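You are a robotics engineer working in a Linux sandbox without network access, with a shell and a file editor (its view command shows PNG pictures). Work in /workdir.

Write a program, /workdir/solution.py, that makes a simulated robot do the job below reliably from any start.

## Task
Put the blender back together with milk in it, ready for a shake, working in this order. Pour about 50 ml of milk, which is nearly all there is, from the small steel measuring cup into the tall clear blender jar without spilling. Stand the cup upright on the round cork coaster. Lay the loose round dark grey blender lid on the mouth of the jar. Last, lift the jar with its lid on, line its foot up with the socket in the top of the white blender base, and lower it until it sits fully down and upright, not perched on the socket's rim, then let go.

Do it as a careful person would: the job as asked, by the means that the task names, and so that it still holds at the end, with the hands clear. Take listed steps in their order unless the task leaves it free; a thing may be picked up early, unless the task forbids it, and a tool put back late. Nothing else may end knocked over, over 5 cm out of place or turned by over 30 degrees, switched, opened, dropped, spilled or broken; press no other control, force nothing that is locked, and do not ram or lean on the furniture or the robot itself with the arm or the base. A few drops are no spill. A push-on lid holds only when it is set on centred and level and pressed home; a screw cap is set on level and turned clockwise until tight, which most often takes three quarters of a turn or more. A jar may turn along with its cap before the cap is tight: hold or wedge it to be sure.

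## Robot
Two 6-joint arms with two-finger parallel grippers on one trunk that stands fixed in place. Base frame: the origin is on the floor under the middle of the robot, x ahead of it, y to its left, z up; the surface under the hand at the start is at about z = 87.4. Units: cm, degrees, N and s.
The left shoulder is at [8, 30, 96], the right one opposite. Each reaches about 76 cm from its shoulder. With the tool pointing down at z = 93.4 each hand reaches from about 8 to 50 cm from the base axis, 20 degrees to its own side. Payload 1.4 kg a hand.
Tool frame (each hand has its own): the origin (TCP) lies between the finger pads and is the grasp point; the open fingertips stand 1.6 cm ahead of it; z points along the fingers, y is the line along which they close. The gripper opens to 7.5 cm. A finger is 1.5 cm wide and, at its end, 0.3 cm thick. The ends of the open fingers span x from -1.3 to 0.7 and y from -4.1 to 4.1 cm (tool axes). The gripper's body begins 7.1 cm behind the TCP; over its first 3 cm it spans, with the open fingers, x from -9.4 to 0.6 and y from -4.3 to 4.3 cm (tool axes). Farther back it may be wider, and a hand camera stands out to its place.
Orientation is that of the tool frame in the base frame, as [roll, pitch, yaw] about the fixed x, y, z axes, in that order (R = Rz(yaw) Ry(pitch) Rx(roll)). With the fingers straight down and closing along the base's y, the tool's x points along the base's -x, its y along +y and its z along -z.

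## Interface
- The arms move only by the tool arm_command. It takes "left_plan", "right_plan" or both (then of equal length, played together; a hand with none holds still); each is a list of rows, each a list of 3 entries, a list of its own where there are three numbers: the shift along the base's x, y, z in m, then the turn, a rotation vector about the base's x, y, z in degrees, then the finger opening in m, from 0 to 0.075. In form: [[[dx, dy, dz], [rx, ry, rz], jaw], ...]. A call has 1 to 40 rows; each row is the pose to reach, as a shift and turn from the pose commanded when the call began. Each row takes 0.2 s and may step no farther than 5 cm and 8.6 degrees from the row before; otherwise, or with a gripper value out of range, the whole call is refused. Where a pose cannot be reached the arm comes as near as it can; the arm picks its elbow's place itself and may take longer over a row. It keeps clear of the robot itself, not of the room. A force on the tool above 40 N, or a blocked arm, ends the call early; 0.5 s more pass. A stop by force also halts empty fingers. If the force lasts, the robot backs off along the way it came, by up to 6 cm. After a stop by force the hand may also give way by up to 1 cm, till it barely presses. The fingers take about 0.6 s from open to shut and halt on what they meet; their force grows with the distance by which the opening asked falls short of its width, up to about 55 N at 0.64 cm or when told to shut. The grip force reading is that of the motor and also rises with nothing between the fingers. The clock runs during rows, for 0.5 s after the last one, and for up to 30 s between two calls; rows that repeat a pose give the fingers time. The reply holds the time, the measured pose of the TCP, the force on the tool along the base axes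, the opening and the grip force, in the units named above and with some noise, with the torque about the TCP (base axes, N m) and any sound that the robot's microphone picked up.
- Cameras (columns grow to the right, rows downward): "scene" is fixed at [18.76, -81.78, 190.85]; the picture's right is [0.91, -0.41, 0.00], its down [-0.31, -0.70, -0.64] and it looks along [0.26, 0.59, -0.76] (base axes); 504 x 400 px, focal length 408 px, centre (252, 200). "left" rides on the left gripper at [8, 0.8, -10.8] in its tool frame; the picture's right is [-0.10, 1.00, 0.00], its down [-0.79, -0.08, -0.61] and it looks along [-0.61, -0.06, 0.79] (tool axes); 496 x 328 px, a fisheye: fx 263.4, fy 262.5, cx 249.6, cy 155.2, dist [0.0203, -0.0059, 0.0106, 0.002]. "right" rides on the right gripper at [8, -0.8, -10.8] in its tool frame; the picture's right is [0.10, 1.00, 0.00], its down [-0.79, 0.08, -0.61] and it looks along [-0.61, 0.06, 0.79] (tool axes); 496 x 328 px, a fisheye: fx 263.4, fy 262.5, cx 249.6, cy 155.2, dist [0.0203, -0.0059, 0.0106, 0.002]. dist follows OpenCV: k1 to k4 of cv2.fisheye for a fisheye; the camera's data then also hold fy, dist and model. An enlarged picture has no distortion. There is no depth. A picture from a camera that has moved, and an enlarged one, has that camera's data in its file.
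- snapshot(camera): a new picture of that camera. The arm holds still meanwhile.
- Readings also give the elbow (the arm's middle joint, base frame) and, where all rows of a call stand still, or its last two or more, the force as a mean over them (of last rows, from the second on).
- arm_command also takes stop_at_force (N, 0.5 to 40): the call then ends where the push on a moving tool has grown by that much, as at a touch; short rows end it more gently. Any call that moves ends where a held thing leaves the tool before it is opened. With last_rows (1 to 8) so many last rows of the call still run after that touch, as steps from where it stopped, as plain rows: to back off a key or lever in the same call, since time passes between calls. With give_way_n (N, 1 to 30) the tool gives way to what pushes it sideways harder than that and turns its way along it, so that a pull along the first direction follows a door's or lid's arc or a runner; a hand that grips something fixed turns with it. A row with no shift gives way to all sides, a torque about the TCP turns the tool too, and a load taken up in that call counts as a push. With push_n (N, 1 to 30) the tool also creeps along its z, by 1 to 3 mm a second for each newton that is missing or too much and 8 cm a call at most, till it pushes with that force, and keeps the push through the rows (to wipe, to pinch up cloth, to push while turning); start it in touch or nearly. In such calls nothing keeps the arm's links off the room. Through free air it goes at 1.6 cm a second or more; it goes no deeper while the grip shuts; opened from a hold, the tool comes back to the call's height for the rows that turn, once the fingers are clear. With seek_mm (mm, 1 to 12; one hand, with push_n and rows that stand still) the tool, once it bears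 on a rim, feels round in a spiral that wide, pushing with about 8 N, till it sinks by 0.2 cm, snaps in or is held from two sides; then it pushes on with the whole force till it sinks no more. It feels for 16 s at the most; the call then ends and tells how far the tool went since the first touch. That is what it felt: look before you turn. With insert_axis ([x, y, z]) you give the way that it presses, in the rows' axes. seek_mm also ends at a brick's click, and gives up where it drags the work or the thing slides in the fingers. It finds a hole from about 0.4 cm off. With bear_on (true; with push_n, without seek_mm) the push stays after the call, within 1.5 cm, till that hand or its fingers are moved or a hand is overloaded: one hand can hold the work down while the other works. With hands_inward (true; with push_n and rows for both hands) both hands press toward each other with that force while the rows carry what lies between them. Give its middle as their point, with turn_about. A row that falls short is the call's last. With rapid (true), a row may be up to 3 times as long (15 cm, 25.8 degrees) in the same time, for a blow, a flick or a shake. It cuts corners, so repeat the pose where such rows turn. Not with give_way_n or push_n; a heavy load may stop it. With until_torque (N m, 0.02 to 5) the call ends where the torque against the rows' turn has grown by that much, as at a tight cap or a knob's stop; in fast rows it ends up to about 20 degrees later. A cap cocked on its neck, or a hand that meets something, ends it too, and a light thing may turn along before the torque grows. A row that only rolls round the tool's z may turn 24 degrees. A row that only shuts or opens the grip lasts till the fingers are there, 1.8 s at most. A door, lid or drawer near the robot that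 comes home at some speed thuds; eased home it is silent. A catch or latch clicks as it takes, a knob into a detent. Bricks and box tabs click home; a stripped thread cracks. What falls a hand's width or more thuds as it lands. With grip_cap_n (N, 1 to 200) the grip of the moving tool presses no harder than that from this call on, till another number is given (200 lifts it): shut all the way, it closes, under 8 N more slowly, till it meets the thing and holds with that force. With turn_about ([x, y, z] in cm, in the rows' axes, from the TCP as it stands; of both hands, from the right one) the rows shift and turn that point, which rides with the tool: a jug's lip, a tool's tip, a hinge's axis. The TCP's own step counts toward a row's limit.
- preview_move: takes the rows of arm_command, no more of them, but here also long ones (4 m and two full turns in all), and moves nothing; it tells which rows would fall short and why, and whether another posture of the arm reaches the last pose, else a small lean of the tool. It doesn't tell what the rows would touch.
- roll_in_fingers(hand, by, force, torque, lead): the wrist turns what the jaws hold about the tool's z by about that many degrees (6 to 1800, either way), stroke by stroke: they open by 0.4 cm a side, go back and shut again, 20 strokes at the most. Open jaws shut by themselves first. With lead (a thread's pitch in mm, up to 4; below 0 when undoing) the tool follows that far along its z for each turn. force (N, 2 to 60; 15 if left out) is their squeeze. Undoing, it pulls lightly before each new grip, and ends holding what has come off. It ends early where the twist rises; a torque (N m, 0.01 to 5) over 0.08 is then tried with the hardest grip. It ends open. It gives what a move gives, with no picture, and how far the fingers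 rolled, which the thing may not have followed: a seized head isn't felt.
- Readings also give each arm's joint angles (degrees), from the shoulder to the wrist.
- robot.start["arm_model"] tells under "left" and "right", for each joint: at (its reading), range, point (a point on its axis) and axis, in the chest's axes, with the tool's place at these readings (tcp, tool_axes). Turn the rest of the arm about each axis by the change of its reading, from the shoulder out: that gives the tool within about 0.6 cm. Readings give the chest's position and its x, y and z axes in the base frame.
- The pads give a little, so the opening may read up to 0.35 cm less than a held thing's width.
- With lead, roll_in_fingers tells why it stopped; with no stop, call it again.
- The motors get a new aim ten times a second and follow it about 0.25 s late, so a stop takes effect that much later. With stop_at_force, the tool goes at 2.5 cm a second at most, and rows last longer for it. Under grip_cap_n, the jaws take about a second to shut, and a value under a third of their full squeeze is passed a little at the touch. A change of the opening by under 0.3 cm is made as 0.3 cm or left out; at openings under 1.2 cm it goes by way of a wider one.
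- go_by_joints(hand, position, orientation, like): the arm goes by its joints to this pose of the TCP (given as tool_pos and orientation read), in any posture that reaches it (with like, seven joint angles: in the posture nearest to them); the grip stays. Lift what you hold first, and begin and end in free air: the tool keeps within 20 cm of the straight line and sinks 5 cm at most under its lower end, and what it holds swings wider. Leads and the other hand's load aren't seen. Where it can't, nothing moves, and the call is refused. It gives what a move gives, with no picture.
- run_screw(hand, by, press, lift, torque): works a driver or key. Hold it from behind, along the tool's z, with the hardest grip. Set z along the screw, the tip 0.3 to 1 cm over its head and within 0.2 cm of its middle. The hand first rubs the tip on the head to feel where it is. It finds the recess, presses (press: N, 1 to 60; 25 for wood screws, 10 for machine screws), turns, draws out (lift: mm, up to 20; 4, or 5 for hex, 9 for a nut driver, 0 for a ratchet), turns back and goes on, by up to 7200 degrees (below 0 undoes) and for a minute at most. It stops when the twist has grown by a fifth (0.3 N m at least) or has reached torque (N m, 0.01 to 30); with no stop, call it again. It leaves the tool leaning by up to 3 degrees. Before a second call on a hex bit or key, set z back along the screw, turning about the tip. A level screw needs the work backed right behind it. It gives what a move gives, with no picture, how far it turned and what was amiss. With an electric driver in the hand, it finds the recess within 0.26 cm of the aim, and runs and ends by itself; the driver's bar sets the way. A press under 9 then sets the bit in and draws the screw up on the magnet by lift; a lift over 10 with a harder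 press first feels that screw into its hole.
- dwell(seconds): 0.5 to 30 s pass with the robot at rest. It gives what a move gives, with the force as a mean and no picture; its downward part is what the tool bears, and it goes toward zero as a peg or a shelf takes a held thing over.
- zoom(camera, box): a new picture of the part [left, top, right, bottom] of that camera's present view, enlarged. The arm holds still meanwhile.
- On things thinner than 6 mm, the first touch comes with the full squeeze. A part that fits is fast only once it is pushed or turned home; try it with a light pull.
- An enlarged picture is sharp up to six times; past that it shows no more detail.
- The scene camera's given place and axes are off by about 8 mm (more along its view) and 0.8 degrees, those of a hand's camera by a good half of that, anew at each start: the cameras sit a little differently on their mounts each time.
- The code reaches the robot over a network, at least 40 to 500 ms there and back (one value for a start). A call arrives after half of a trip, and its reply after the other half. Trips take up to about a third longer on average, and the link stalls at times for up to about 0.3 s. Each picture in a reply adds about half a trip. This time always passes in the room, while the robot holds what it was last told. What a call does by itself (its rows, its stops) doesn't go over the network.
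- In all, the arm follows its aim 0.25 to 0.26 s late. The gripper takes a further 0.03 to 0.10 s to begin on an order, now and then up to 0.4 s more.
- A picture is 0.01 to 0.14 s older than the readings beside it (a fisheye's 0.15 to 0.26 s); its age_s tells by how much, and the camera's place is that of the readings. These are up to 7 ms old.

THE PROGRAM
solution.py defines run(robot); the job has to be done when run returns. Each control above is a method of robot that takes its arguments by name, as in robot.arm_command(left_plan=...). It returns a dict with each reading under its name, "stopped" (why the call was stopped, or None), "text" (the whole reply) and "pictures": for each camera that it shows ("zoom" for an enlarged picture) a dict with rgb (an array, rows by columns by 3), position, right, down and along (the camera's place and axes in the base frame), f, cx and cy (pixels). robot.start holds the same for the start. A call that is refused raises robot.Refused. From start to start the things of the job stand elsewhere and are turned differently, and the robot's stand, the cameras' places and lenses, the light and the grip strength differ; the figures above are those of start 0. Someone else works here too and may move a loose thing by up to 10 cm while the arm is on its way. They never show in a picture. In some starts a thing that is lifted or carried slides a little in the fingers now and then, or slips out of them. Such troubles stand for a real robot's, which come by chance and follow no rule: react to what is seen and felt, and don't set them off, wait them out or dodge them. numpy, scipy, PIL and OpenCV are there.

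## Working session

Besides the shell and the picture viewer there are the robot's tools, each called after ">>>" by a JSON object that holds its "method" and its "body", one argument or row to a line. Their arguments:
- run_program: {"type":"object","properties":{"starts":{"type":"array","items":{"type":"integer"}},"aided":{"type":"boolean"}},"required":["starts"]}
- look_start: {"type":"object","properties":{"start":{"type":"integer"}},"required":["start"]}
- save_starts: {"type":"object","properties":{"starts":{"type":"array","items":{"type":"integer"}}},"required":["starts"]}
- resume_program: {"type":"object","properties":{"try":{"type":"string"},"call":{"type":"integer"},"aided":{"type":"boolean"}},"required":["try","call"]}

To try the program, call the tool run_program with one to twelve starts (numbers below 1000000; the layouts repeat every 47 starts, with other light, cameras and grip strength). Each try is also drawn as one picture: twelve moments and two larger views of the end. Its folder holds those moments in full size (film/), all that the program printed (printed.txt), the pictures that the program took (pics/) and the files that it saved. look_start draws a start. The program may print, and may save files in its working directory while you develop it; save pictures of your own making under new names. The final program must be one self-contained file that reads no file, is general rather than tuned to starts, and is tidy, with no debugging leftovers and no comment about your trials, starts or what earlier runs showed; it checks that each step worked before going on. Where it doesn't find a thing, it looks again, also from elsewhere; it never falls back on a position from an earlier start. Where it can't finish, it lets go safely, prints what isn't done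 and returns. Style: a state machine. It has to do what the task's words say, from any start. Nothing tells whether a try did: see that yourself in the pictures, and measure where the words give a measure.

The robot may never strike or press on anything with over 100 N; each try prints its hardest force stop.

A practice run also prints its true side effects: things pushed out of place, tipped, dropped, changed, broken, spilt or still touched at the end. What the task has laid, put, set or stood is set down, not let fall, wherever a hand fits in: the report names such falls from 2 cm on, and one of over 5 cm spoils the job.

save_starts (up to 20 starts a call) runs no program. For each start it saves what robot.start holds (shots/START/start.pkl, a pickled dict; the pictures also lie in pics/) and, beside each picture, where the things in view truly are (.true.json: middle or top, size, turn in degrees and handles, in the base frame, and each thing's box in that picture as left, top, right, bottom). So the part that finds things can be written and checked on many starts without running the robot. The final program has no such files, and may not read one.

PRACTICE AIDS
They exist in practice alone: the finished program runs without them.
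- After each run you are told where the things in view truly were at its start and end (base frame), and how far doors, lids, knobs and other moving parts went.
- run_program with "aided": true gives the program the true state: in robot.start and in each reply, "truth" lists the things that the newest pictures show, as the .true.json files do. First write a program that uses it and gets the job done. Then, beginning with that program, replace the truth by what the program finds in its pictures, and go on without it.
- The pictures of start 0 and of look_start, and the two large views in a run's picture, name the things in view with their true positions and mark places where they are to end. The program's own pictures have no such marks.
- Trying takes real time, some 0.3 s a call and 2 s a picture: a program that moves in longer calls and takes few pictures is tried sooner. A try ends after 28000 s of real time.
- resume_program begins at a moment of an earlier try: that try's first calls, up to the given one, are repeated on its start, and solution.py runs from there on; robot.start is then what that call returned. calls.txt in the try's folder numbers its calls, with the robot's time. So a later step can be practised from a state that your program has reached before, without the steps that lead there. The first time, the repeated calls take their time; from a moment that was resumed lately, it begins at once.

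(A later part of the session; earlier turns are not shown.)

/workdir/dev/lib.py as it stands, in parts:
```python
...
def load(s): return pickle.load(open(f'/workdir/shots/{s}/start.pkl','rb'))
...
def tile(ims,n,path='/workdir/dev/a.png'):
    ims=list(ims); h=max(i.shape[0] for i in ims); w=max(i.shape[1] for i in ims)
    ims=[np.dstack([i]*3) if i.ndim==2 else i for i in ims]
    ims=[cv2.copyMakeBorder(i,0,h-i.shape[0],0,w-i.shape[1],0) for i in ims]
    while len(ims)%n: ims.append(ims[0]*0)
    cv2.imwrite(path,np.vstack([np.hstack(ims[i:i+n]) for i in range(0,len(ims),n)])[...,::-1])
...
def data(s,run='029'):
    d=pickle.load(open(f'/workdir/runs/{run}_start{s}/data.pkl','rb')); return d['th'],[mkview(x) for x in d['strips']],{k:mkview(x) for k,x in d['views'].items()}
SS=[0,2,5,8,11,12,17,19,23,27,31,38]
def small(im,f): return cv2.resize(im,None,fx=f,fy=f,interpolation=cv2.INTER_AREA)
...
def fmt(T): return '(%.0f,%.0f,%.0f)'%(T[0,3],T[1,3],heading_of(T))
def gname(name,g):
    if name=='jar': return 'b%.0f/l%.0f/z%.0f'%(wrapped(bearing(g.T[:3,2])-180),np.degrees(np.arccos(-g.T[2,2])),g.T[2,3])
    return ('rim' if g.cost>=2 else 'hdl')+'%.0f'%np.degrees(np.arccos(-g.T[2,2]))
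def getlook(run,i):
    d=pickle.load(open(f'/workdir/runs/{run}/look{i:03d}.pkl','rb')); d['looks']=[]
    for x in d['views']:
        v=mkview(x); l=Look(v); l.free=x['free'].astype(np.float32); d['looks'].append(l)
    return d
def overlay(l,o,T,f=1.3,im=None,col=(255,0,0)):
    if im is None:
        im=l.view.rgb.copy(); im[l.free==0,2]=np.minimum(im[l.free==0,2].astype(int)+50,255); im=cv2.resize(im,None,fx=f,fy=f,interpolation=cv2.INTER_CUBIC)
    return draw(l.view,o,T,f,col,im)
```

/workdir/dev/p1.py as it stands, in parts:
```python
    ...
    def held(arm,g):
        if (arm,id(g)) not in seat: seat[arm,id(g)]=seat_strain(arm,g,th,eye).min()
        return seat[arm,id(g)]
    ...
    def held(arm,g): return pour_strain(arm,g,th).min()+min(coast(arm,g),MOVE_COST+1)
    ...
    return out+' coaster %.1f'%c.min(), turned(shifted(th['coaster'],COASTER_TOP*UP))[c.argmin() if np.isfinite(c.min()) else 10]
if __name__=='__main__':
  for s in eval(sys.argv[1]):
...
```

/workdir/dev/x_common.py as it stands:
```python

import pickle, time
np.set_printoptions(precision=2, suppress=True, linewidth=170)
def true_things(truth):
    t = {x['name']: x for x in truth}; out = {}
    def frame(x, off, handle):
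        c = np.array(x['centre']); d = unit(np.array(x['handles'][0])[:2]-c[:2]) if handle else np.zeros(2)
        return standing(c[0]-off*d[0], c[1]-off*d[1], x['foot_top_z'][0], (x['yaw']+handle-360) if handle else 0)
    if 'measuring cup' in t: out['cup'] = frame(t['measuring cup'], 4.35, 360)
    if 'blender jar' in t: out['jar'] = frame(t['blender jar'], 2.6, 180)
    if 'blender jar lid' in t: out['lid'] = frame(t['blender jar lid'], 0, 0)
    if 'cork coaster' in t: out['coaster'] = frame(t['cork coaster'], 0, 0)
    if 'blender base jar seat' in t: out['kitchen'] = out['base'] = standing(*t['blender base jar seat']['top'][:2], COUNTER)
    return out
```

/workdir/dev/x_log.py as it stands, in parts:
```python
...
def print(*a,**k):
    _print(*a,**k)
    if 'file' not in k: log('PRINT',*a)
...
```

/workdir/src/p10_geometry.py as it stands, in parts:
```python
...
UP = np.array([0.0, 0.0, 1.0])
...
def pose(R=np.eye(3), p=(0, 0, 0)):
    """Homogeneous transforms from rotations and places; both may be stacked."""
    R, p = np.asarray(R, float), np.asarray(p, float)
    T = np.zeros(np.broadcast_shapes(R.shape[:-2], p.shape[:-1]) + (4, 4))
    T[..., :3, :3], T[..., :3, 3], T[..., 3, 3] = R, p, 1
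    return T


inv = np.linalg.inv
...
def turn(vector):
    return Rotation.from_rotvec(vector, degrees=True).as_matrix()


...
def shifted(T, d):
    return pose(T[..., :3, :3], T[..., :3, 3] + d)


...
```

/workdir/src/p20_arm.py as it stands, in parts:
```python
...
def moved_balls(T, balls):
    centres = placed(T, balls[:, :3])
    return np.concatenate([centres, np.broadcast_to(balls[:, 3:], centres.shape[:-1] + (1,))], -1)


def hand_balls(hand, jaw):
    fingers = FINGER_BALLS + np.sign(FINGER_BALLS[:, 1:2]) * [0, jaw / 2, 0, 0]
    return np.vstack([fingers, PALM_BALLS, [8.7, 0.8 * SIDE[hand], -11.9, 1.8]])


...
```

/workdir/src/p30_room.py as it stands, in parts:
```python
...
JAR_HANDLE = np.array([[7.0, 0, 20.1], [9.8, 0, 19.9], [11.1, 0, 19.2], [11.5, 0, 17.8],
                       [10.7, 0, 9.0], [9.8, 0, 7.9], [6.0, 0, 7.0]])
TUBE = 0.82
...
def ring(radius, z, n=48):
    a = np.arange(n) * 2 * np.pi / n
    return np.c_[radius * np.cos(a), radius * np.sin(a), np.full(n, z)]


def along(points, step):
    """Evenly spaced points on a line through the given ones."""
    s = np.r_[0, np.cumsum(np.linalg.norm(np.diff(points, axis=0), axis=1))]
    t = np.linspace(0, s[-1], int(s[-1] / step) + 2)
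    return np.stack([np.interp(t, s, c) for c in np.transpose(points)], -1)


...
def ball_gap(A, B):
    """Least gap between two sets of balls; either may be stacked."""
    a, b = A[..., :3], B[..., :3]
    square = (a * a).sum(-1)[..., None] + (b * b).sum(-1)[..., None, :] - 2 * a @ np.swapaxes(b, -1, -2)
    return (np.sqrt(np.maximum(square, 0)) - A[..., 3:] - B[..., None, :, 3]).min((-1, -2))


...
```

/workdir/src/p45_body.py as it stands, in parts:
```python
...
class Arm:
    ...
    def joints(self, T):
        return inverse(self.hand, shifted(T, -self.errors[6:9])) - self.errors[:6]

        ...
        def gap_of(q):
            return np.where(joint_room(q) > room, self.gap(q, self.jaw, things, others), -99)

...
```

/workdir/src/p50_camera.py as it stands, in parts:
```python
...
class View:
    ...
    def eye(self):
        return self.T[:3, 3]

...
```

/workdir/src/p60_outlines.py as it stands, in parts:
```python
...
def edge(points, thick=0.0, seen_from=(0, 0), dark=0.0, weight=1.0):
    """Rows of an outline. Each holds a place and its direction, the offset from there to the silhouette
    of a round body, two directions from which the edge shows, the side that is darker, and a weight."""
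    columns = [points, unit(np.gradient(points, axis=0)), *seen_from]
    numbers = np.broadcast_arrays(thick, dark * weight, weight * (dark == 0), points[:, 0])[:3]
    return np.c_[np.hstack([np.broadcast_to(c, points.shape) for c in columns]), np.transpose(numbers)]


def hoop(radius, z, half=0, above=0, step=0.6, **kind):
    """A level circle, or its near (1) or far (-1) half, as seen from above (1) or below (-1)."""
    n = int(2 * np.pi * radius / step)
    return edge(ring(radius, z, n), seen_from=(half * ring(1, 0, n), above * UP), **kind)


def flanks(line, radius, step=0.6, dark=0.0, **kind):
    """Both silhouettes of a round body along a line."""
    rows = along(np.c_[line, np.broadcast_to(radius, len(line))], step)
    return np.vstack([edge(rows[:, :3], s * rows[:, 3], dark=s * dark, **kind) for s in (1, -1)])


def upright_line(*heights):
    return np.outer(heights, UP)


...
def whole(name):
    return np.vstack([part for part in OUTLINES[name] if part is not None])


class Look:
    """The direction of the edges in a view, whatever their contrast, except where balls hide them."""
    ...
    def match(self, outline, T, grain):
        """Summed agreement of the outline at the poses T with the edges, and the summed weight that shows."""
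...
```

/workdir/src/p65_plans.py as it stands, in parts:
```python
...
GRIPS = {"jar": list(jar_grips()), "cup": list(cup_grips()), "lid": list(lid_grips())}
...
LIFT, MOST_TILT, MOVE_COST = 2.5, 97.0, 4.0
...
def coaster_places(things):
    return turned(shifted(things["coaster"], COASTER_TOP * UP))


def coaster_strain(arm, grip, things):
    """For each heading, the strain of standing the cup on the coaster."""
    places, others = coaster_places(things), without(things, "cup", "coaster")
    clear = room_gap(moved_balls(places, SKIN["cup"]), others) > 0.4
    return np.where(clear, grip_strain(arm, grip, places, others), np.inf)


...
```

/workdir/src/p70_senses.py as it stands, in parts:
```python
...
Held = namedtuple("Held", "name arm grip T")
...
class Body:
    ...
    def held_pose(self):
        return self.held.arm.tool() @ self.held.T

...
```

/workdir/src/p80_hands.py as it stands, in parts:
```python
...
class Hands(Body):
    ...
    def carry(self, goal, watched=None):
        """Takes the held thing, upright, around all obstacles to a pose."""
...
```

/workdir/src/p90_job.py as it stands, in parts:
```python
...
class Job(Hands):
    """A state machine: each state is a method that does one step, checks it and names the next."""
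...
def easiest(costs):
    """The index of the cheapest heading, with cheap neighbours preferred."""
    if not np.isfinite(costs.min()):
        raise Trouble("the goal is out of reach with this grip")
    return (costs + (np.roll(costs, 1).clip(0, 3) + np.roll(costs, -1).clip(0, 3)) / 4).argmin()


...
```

View /workdir/dev/a.png

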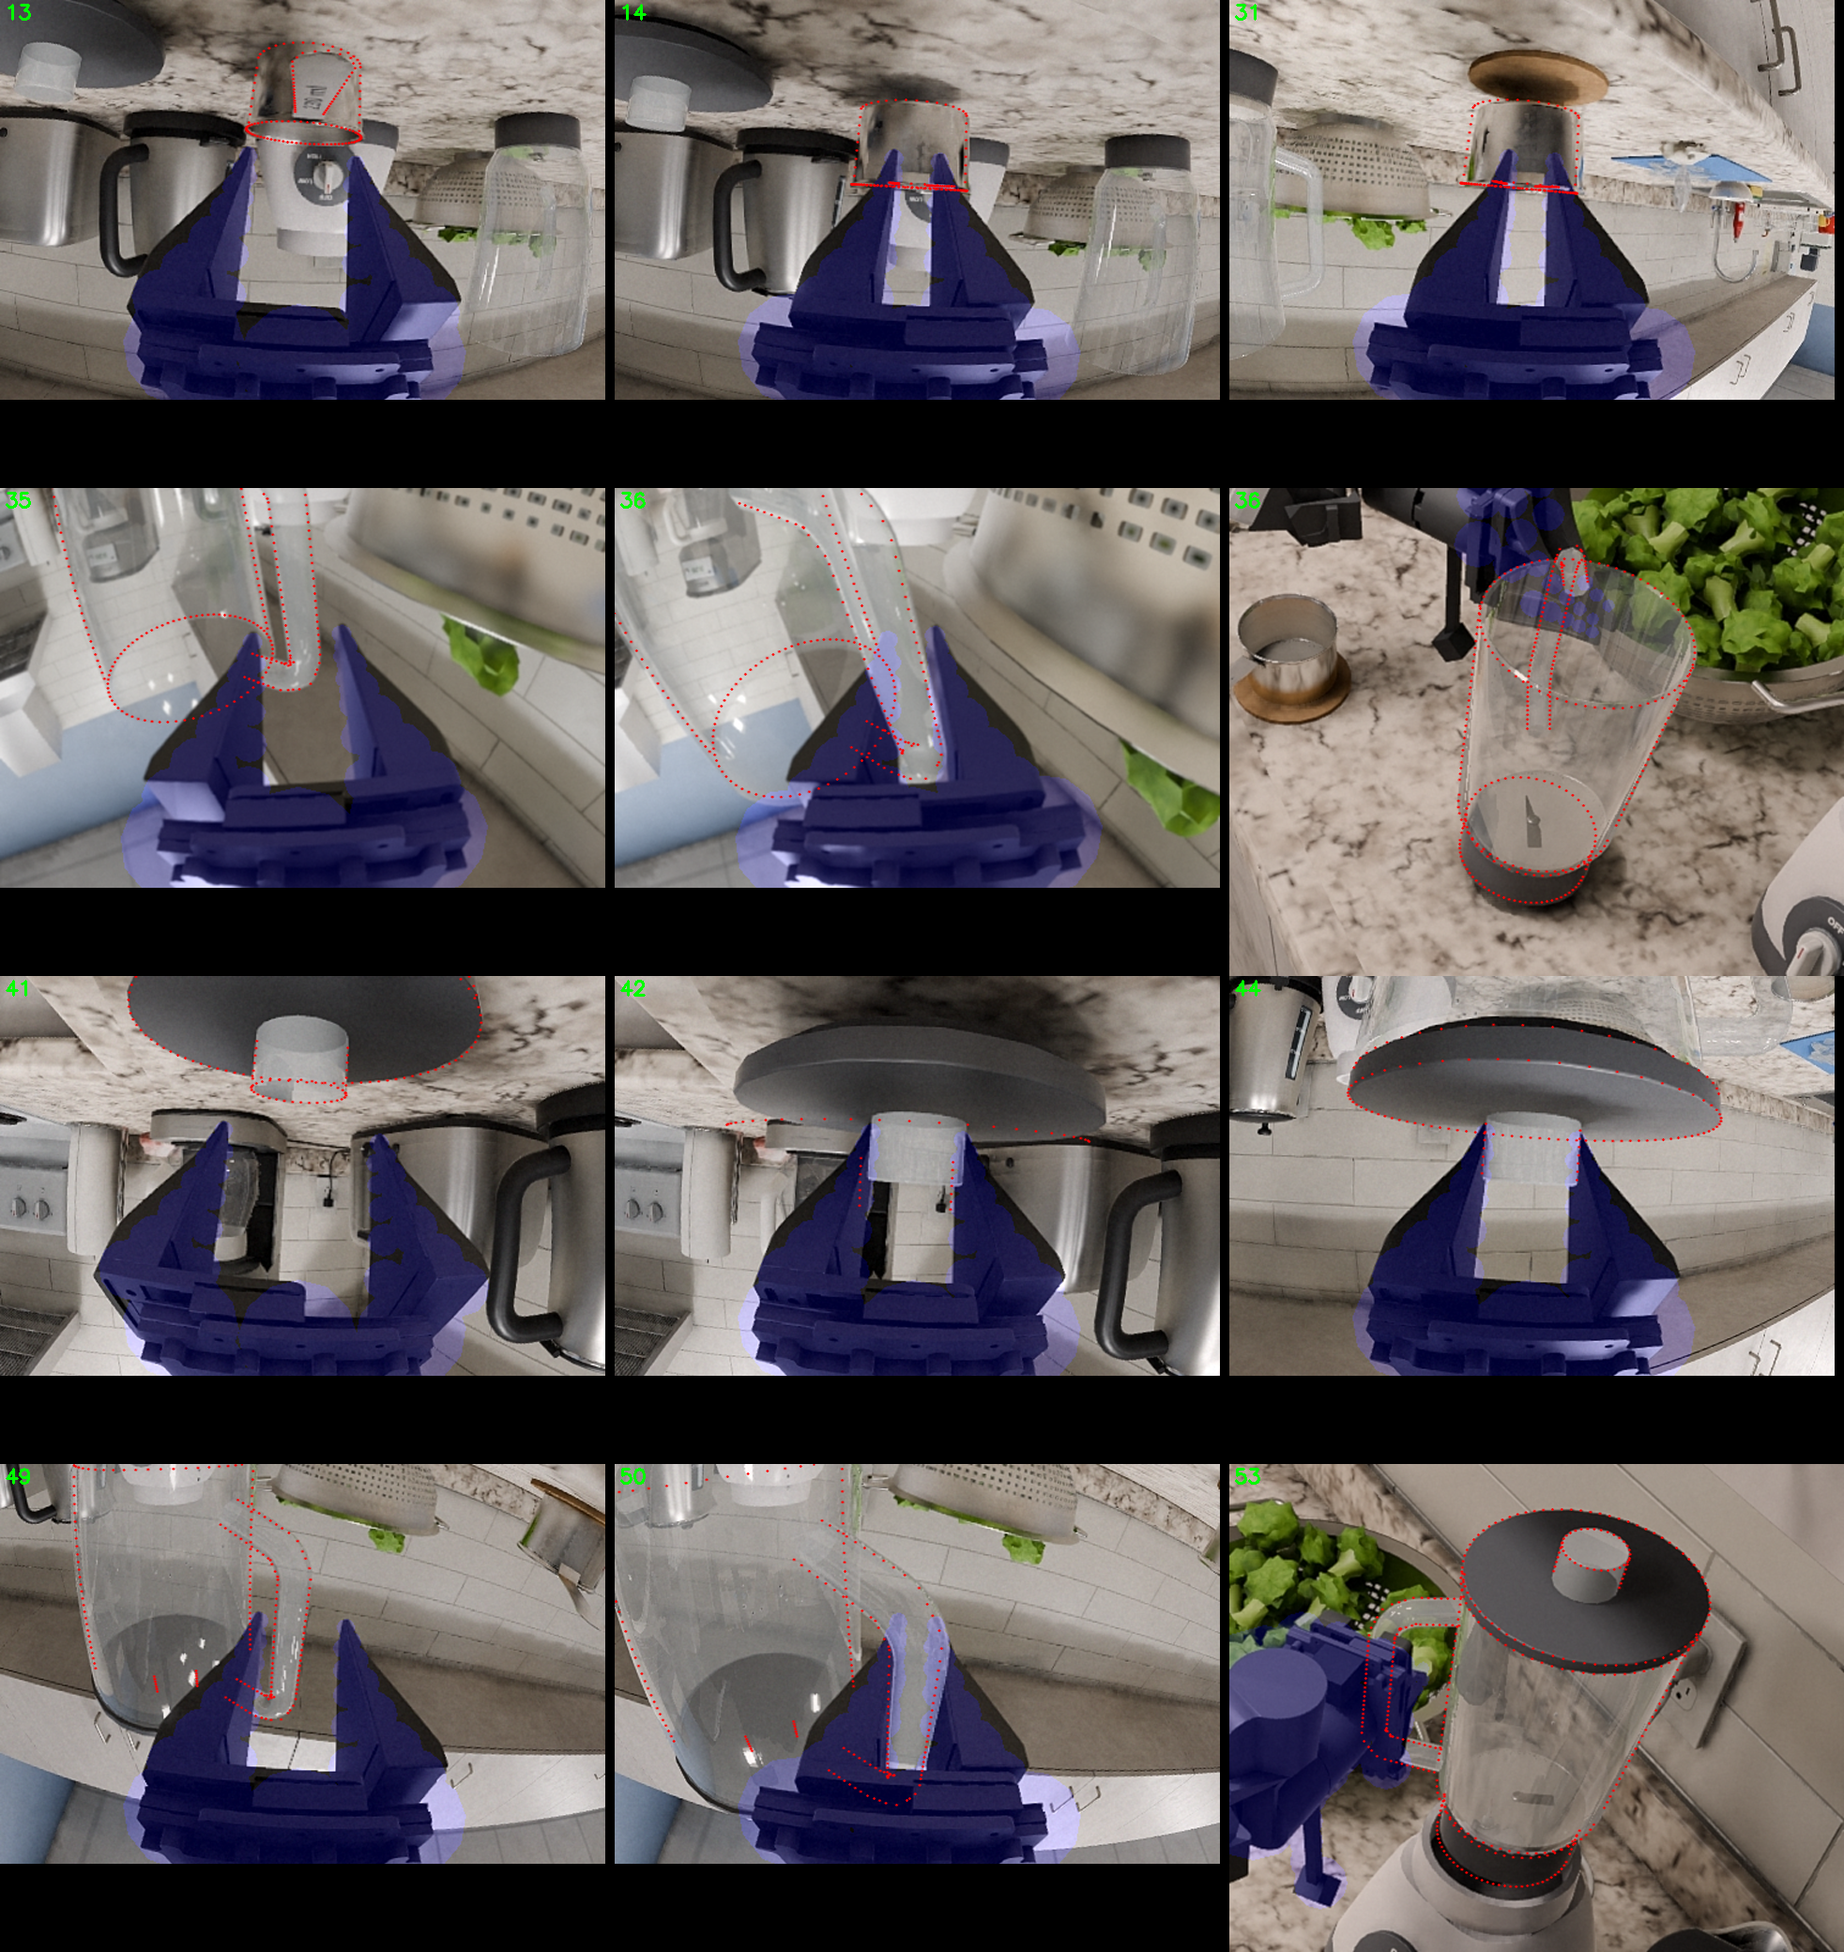

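```bash
cd /workdir/dev; cat >> lib.py <<'E'
def getjob(path):
    d=pickle.load(open('/workdir/runs/'+path,'rb')); J=Job.__new__(Job); J.robot=None
    def made(cls,x): o=cls.__new__(cls); o.__dict__.update(x); return o
    J.arms=[made(Arm,dict(a,robot=None)) for a in d.pop('_arms')]; J.scene,*J.strips=[made(View,v) for v in d.pop('_views')]
    h=d.pop('_held'); J.held=h and Held(h[0],J.arms[h[1]],GRIPS[h[0]][min(h[2],len(GRIPS[h[0]])-1)],h[3]); J.way_out=None; J.failed_grips=[]; J.__dict__.update(d); return J
E
ls ../runs/030_start0/state*; python - <<'E'
from lib import *
import warnings; warnings.simplefilter('ignore')
J=getjob('030_start0/state110.pkl'); arm=J.held.arm
c=coaster_strain(arm,J.held.grip,J.things); print(c); goal=shifted(coaster_places(J.things)[easiest(c)],LIFT*UP); print(fmt(goal),fmt(J.held_pose()),arm.q,arm.joints(goal@inv(J.held.T)))
def fr(start,goal,scale,spread,gap_of,rng):
    print('ends',gap_of(np.array([start,goal]))); print(gap_of(np.linspace(start,goal,20)))
    t=np.clip(rng.uniform(-0.2,1.2,(700,1)),0,1); n=start+t*(goal-start)+spread*rng.normal(size=(700,4))*rng.random(t.shape); g=gap_of(n); print((g>1.8).mean(),(g==-99).mean())
find_route=fr
import lib; lib.find_route=fr
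try: J.carry(goal)
except Trouble as e: print(e)
# finger clearance of jar grips
bars=np.vstack([along(JAR_HANDLE[:3],.3),along(JAR_HANDLE[5:],.3)]); bars=np.c_[bars,np.full(len(bars),TUBE)]
for g in GRIPS['jar']:
    if g.T[1,2]>0: continue
    B=[moved_balls(g.T,hand_balls('left',j)) for j in (1.6,3.6)]
    inner=lambda b:b[:30][np.hypot(b[:30,0],b[:30,1])<10.8]
    wall=min((np.hypot(b[:,0],b[:,1])-np.interp(b[:,2],[5.5,22],[5.84,7.2])-b[:,3])[b[:,2]-b[:,3]<23].min() for b in B)
    print(gname('jar',g),'bar %.1f wall %.1f low %.1f'%(min(ball_gap(inner(b),bars) for b in B),wall,(B[0][:,2]-B[0][:,3]).min()),end=' | ')
E
```

```text
../runs/030_start0/state110.pkl
../runs/030_start0/state118.pkl
../runs/030_start0/state124.pkl
../runs/030_start0/state153.pkl
../runs/030_start0/state192.pkl
../runs/030_start0/state194.pkl
../runs/030_start0/state219.pkl
../runs/030_start0/state246.pkl
../runs/030_start0/state263.pkl
../runs/030_start0/state344.pkl
../runs/030_start0/state356.pkl
../runs/030_start0/state368.pkl
../runs/030_start0/state380.pkl
../runs/030_start0/state392.pkl
../runs/030_start0/state404.pkl
../runs/030_start0/state416.pkl
../runs/030_start0/state425.pkl
../runs/030_start0/state75.pkl
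../runs/030_start0/state92.pkl
[inf inf inf inf inf inf inf inf inf inf inf inf inf  0.  0.  0.  0.  0. inf inf inf inf inf inf]
(46,16,-150) (57,-13,-166) [20.87 17.33 45.45 63.67 96.61  8.16] [ 58.58  23.96  84.89  21.39 113.84  22.57]
ends [1.24 2.5 ]
[ 1.24  0.19  0.8   1.72  1.05 -0.08 -0.64 -0.22 -1.28 -0.61  0.56  2.3   4.03  5.84  7.6   6.76  5.7   4.63  3.57  2.5 ]
0.3842857142857143 0.1657142857142857
ends [1.24 2.5 ]
[  1.24   0.17 -99.   -99.   -99.   -99.   -99.   -99.   -99.   -99.   -99.   -99.   -99.   -99.   -99.   -99.     0.88   4.63   3.57   2.5 ]
0.18571428571428572 0.6085714285714285
there is no free way for the cup
b57/l77/z10 bar -0.4 wall 0.7 low 2.7 | b57/l77/z12 bar -0.6 wall 0.8 low 4.7 | b57/l77/z14 bar -0.8 wall 0.8 low 6.7 | b57/l85/z11 bar 1.6 wall 0.7 low 1.3 | b57/l85/z13 bar 0.6 wall 0.8 low 3.3 | b57/l85/z15 bar -0.6 wall 0.8 low 5.3 | b58/l93/z11 bar 1.7 wall 0.7 low 0.0 | b58/l93/z13 bar 1.2 wall 0.7 low 2.0 | b58/l93/z15 bar -0.3 wall 0.7 low 4.0 | b59/l101/z12 bar 1.8 wall 0.7 low -1.0 | b59/l101/z14 bar 1.9 wall 0.7 low 1.0 | b59/l101/z16 bar 0.3 wall 0.8 low 3.0 | b73/l75/z10 bar -0.9 wall 0.9 low 2.9 | b73/l75/z12 bar -0.9 wall 1.0 low 4.9 | b73/l75/z14 bar -0.8 wall 1.1 low 6.9 | b73/l83/z11 bar 0.2 wall 1.4 low 1.5 | b73/l83/z13 bar -0.3 wall 1.4 low 3.5 | b73/l83/z15 bar -0.8 wall 1.4 low 5.5 | b74/l91/z11 bar 1.6 wall 1.5 low 0.2 | b74/l91/z13 bar 0.4 wall 1.5 low 2.2 | b74/l91/z15 bar -0.6 wall 1.5 low 4.2 | b75/l99/z12 bar 1.7 wall 1.5 low -0.8 | b75/l99/z14 bar 1.3 wall 1.5 low 1.2 | b75/l99/z16 bar -0.2 wall 1.5 low 3.2 | b89/l74/z10 bar -1.1 wall 0.1 low 3.2 | b89/l74/z12 bar -1.1 wall 0.2 low 5.2 | b89/l74/z14 bar -0.8 wall 0.4 low 7.2 | b89/l82/z11 bar 0.0 wall 0.5 low 1.8 | b89/l82/z13 bar -0.4 wall 0.5 low 3.8 | b89/l82/z15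 bar -0.9 wall 0.7 low 5.8 | b90/l90/z11 bar 1.2 wall 0.9 low 0.5 | b90/l90/z13 bar 0.3 wall 0.9 low 2.5 | b90/l90/z15 bar -0.7 wall 0.9 low 4.5 | b91/l98/z11 bar 1.7 wall 0.9 low -0.7 | b91/l98/z13 bar 1.1 wall 0.9 low 1.3 | b91/l98/z15 bar -0.3 wall 0.9 low 3.3 | b97/l73/z10 bar -0.6 wall -0.2 low 3.7 | b97/l73/z12 bar -0.8 wall -0.1 low 5.7 | b97/l73/z14 bar -1.0 wall 0.0 low 7.7 | b98/l81/z11 bar 0.6 wall 0.1 low 2.1 | b98/l81/z13 bar 0.1 wall 0.1 low 4.1 | b98/l81/z15 bar -0.6 wall 0.3 low 6.1 | b99/l89/z11 bar 1.7 wall 0.5 low 0.6 | b99/l89/z13 bar 0.9 wall 0.5 low 2.6 | b99/l89/z15 bar -0.1 wall 0.5 low 4.6 | b100/l97/z11 bar 1.7 wall 0.5 low -0.7 | b100/l97/z13 bar 1.8 wall 0.5 low 1.3 | b100/l97/z15 bar 0.5 wall 0.5 low 3.3 | b105/l73/z11 bar 0.2 wall -0.6 low 4.3 | b105/l73/z13 bar -0.1 wall -0.5 low 6.3 | b105/l73/z15 bar -0.5 wall -0.4 low 8.3 | b106/l81/z11 bar 1.4 wall -0.3 low 2.4 | b106/l81/z13 bar 0.8 wall -0.3 low 4.4 | b106/l81/z15 bar 0.1 wall -0.2 low 6.4 | b107/l88/z11 bar 1.6 wall 0.1 low 0.8 | b107/l88/z13 bar 1.7 wall 0.1 low 2.8 | b107/l88/z15 bar 0.7 wall 0.1 low 4.8 | b108/l96/z11 bar 1.6 wall 0.1 low -0.8 | b108/l96/z13 bar 2.6 wall 0.1 low 1.2 | b108/l96/z15 bar 1.3 wall 0.1 low 3.2 | 
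```

```bash
cd /workdir/dev; python - <<'E'
from lib import *
ims=[]
for i,k in ((12,1),(33,1)):
    d=getlook('030_start0',i); ims.append(overlay(d['looks'][k],whole('cup'),d['T'],1.8))
d=getlook('030_start0',13); ims.append(overlay(d['looks'][1],whole('cup'),d['T'],6)[60:953,1000:1893])
d=getlook('030_start0',49); ims.append(overlay(d['looks'][1],whole('closed jar'),d['T'],3.6)[:893,100:993])
tile(ims,2); cv2.imwrite('a.png',small(cv2.imread('a.png'),0.8))
E
```

```text
(no output)
```

View /workdir/dev/a.png

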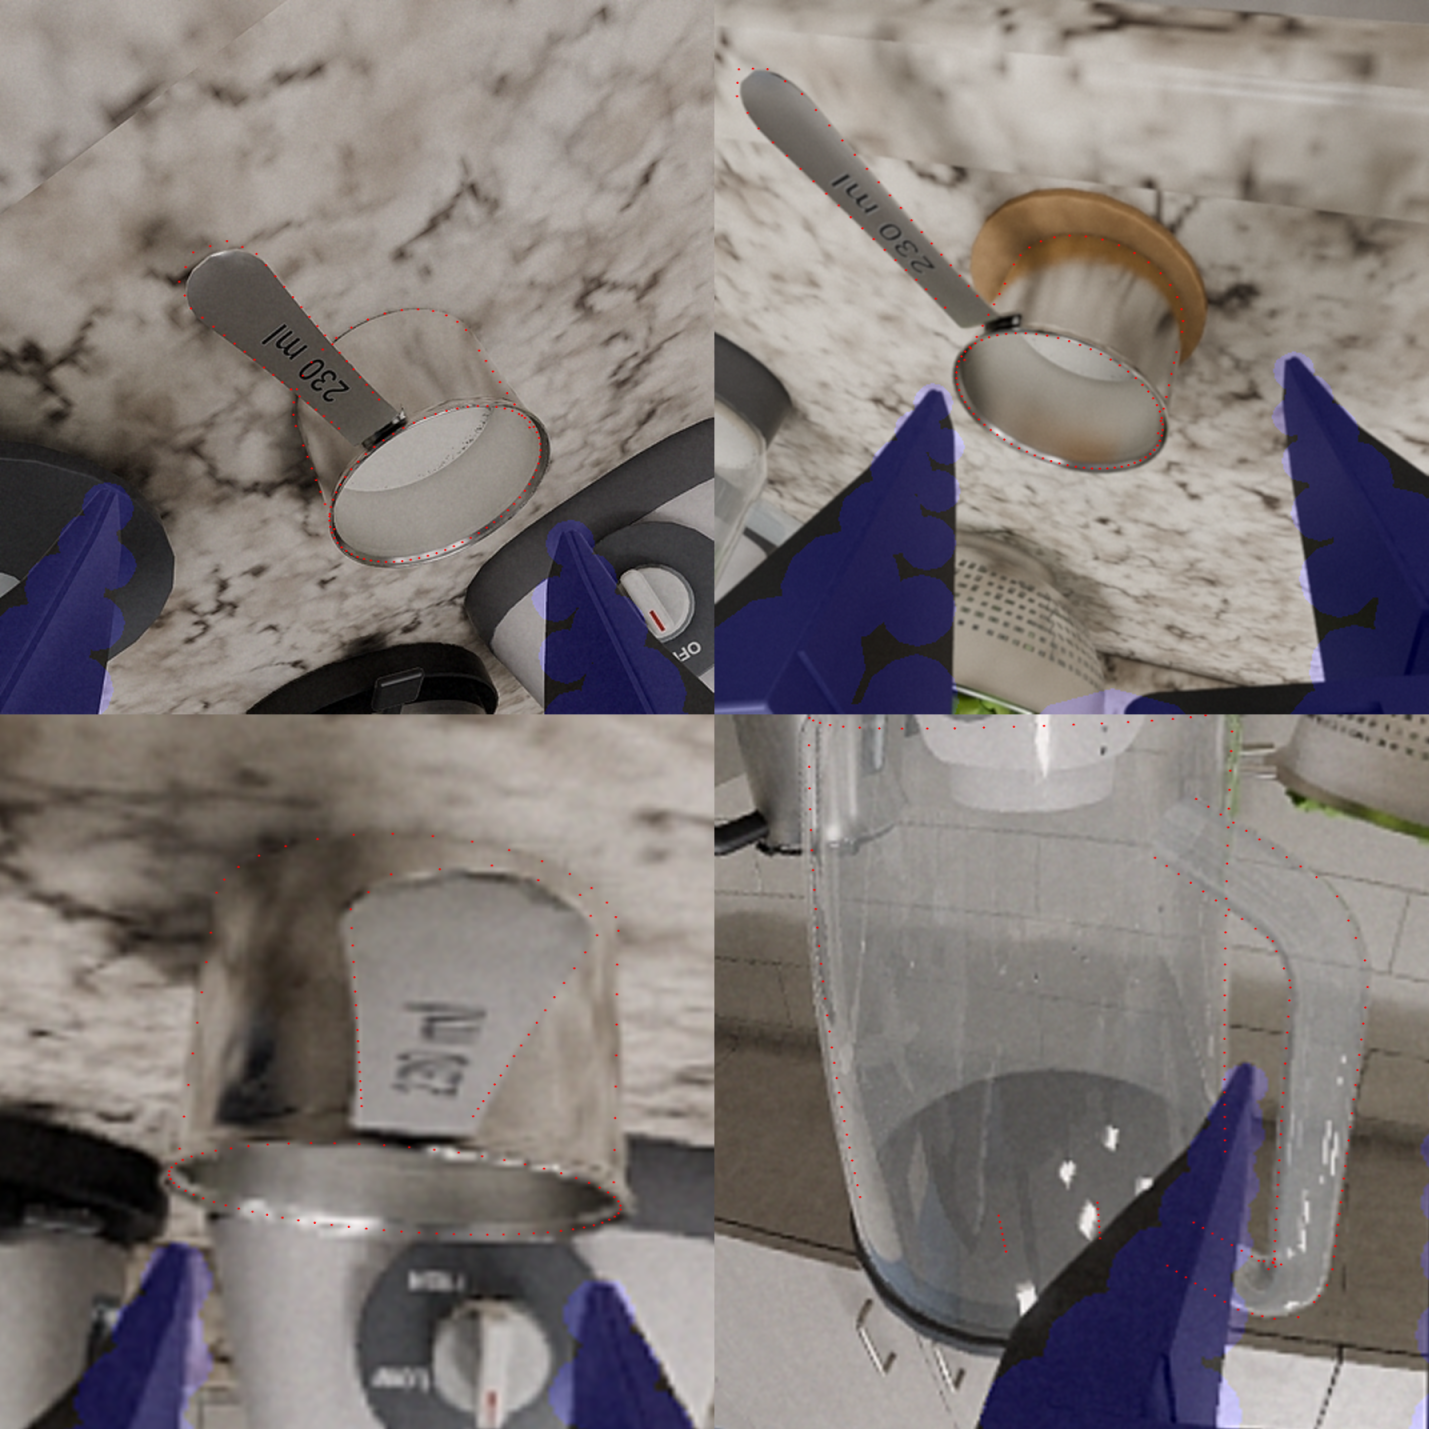

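```bash
cd /workdir/dev; cat > dims.py <<'E'
from lib import *
def raw(looks,o,poses,grain=0.02): return sum(l.match(o,poses,grain)[0] for l in looks)/np.abs(o[:,13:]).sum()
def refit(looks,o,T,spread):
    rng=np.random.default_rng(1); m=np.zeros(6); c=np.eye(6); sp=np.array(spread,float)
    f=lambda x:T@pose(turn(x[...,3:]*sp[3:]),x[...,:3]*sp[:3])
    for it in range(8):
        x=rng.multivariate_normal(m,c,200); b=x[np.argsort(-raw(looks,o,f(x),0.05 if it<3 else 0.02))[:25]]; m,c=b.mean(0),0.8*np.cov(b.T)+0.2*c
    return f(m)
def fitdims(make,p,samples,rounds=4,span=0.2):
    for r in range(rounds):
        o=make(p)
        for s in samples: s[1]=refit(s[0],o,s[1],s[2])
        for k in p:
            v=p[k]+np.linspace(-span,span,11); sc=[sum(raw(s[0],o,s[1][None])[0] for s in samples) for x in v for o in [make({**p,k:x})]]
            sc=np.convolve(np.pad(sc,1,'edge'),[.25,.5,.25],'valid'); p[k]=round(float(v[np.argmax(sc)]),3)
        span*=0.7; print(p,np.mean([raw(s[0],make(p),s[1][None])[0] for s in samples]),flush=True)
    return p
if __name__=='__main__':
  res=pickle.load(open('v1.pkl','rb'))
  if sys.argv[1]=='cup':
    S=[[[Look(data(s)[2]['cup'])],res[s,'cup'],[.2,.2,0,0,0,2]] for s in SS]
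    for i,k in ((12,1),(33,1),(13,1),(12,1),(33,1),(32,1),(9,0)):
        d=getlook('030_start0',i); T=d['T'] if i!=32 else getlook('030_start0',33)['T']; S.append([[d['looks'][k]],T,[.2,.2,0.05*k,0,0,2]])
    def make(p):
        h=np.array([[5.0,-p['w0'],p['z0']],[p['x1']-1,-p['w1'],p['z1']],[p['x1']-.3,-.7*p['w1'],p['z1']],[p['x1'],0,p['z1']]]); h=np.vstack([h,h[-2::-1]*[1,-1,1]])
        rim=ring(p['R'],p['zr'],60)
        return np.vstack([edge(rim,p['to']),edge(rim,-p['ti']),hoop(p['r0'],p['zb'],half=1,step=.3),flanks(upright_line(0.6,4.6),[p['ra'],p['rb']],.3),edge(np.stack([np.interp(np.linspace(0,6,49),[0,2.5,2.75,3,3.25,3.5,6],c) for c in h.T],-1))])
    fitdims(make,dict(R=3.8,zr=5.1,to=.11,ti=.11,r0=3.6,zb=.15,ra=3.65,rb=3.75,w0=.72,w1=1.0,z0=5.1,z1=5.1,x1=12.45),S)
    ims=[overlay(S[i][0][0],make.last if 0 else make(P),S[i][1],1.5) for i in ()]
  if sys.argv[1]=='lid':
    S=[[[Look(data(s)[2]['lid'])],res[s,'lid'],[.2,.2,0,0,0,0]] for s in SS[::2]]
    for i in (41,44,45):
        d=getlook('030_start0',i); S+=[[d['looks'][1:],d['T'],[.2,.2,.1,.5,.5,0]] for _ in range(2)]
    def make(p): return np.vstack([hoop(p['rt'],p['zt'],above=1),hoop(p['rl'],p['zl'],half=1),hoop(p['rp'],p['zp'],half=1),hoop(p['rk'],p['zk'],step=.3),hoop(p['rk'],p['zk0'],half=1,step=.3),flanks(upright_line(2.0,4.1),p['rf'],.3)])
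    fitdims(make,dict(rt=7.42,zt=1.7,rl=7.45,zl=.8,rp=6.9,zp=0,rk=2.0,zk=4.25,zk0=1.8,rf=2.0),S)
E
export OMP_NUM_THREADS=1; (python dims.py cup > c.txt & python dims.py lid > l.txt; wait); cat c.txt l.txt
```

```text
{'R': 3.8, 'zr': 5.1, 'to': -0.09, 'ti': 0.07, 'r0': 3.56, 'zb': 0.15, 'ra': 3.61, 'rb': 3.79, 'w0': 0.72, 'w1': 1.0, 'z0': 5.1, 'z1': 5.1, 'x1': 12.49} 0.5308091567579328
{'R': 3.828, 'zr': 5.072, 'to': -0.09, 'ti': 0.098, 'r0': 3.504, 'zb': 0.122, 'ra': 3.61, 'rb': 3.818, 'w0': 0.72, 'w1': 1.0, 'z0': 5.1, 'z1': 5.1, 'x1': 12.462} 0.5552007731859265
{'R': 3.828, 'zr': 5.072, 'to': -0.09, 'ti': 0.098, 'r0': 3.504, 'zb': 0.122, 'ra': 3.571, 'rb': 3.798, 'w0': 0.7, 'w1': 1.0, 'z0': 5.1, 'z1': 5.1, 'x1': 12.462} 0.5642885421463254
{'R': 3.828, 'zr': 5.072, 'to': -0.09, 'ti': 0.098, 'r0': 3.504, 'zb': 0.122, 'ra': 3.557, 'rb': 3.784, 'w0': 0.7, 'w1': 1.0, 'z0': 5.1, 'z1': 5.1, 'x1': 12.448} 0.5665619773287327
{'rt': 7.42, 'zt': 1.7, 'rl': 7.29, 'zl': 0.84, 'rp': 6.9, 'zp': 0.2, 'rk': 2.0, 'zk': 4.29, 'zk0': 1.76, 'rf': 2.0} 0.378591031600539
{'rt': 7.392, 'zt': 1.7, 'rl': 7.29, 'zl': 0.868, 'rp': 6.844, 'zp': 0.34, 'rk': 1.972, 'zk': 4.318, 'zk0': 1.76, 'rf': 2.0} 0.3897570449009861
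{'rt': 7.392, 'zt': 1.7, 'rl': 7.31, 'zl': 0.868, 'rp': 6.844, 'zp': 0.438, 'rk': 1.972, 'zk': 4.318, 'zk0': 1.74, 'rf': 2.0} 0.4022310926457455
{'rt': 7.392, 'zt': 1.686, 'rl': 7.255, 'zl': 0.868, 'rp': 6.858, 'zp': 0.452, 'rk': 1.958, 'zk': 4.318, 'zk0': 1.74, 'rf': 2.0} 0.40464024076845423
```

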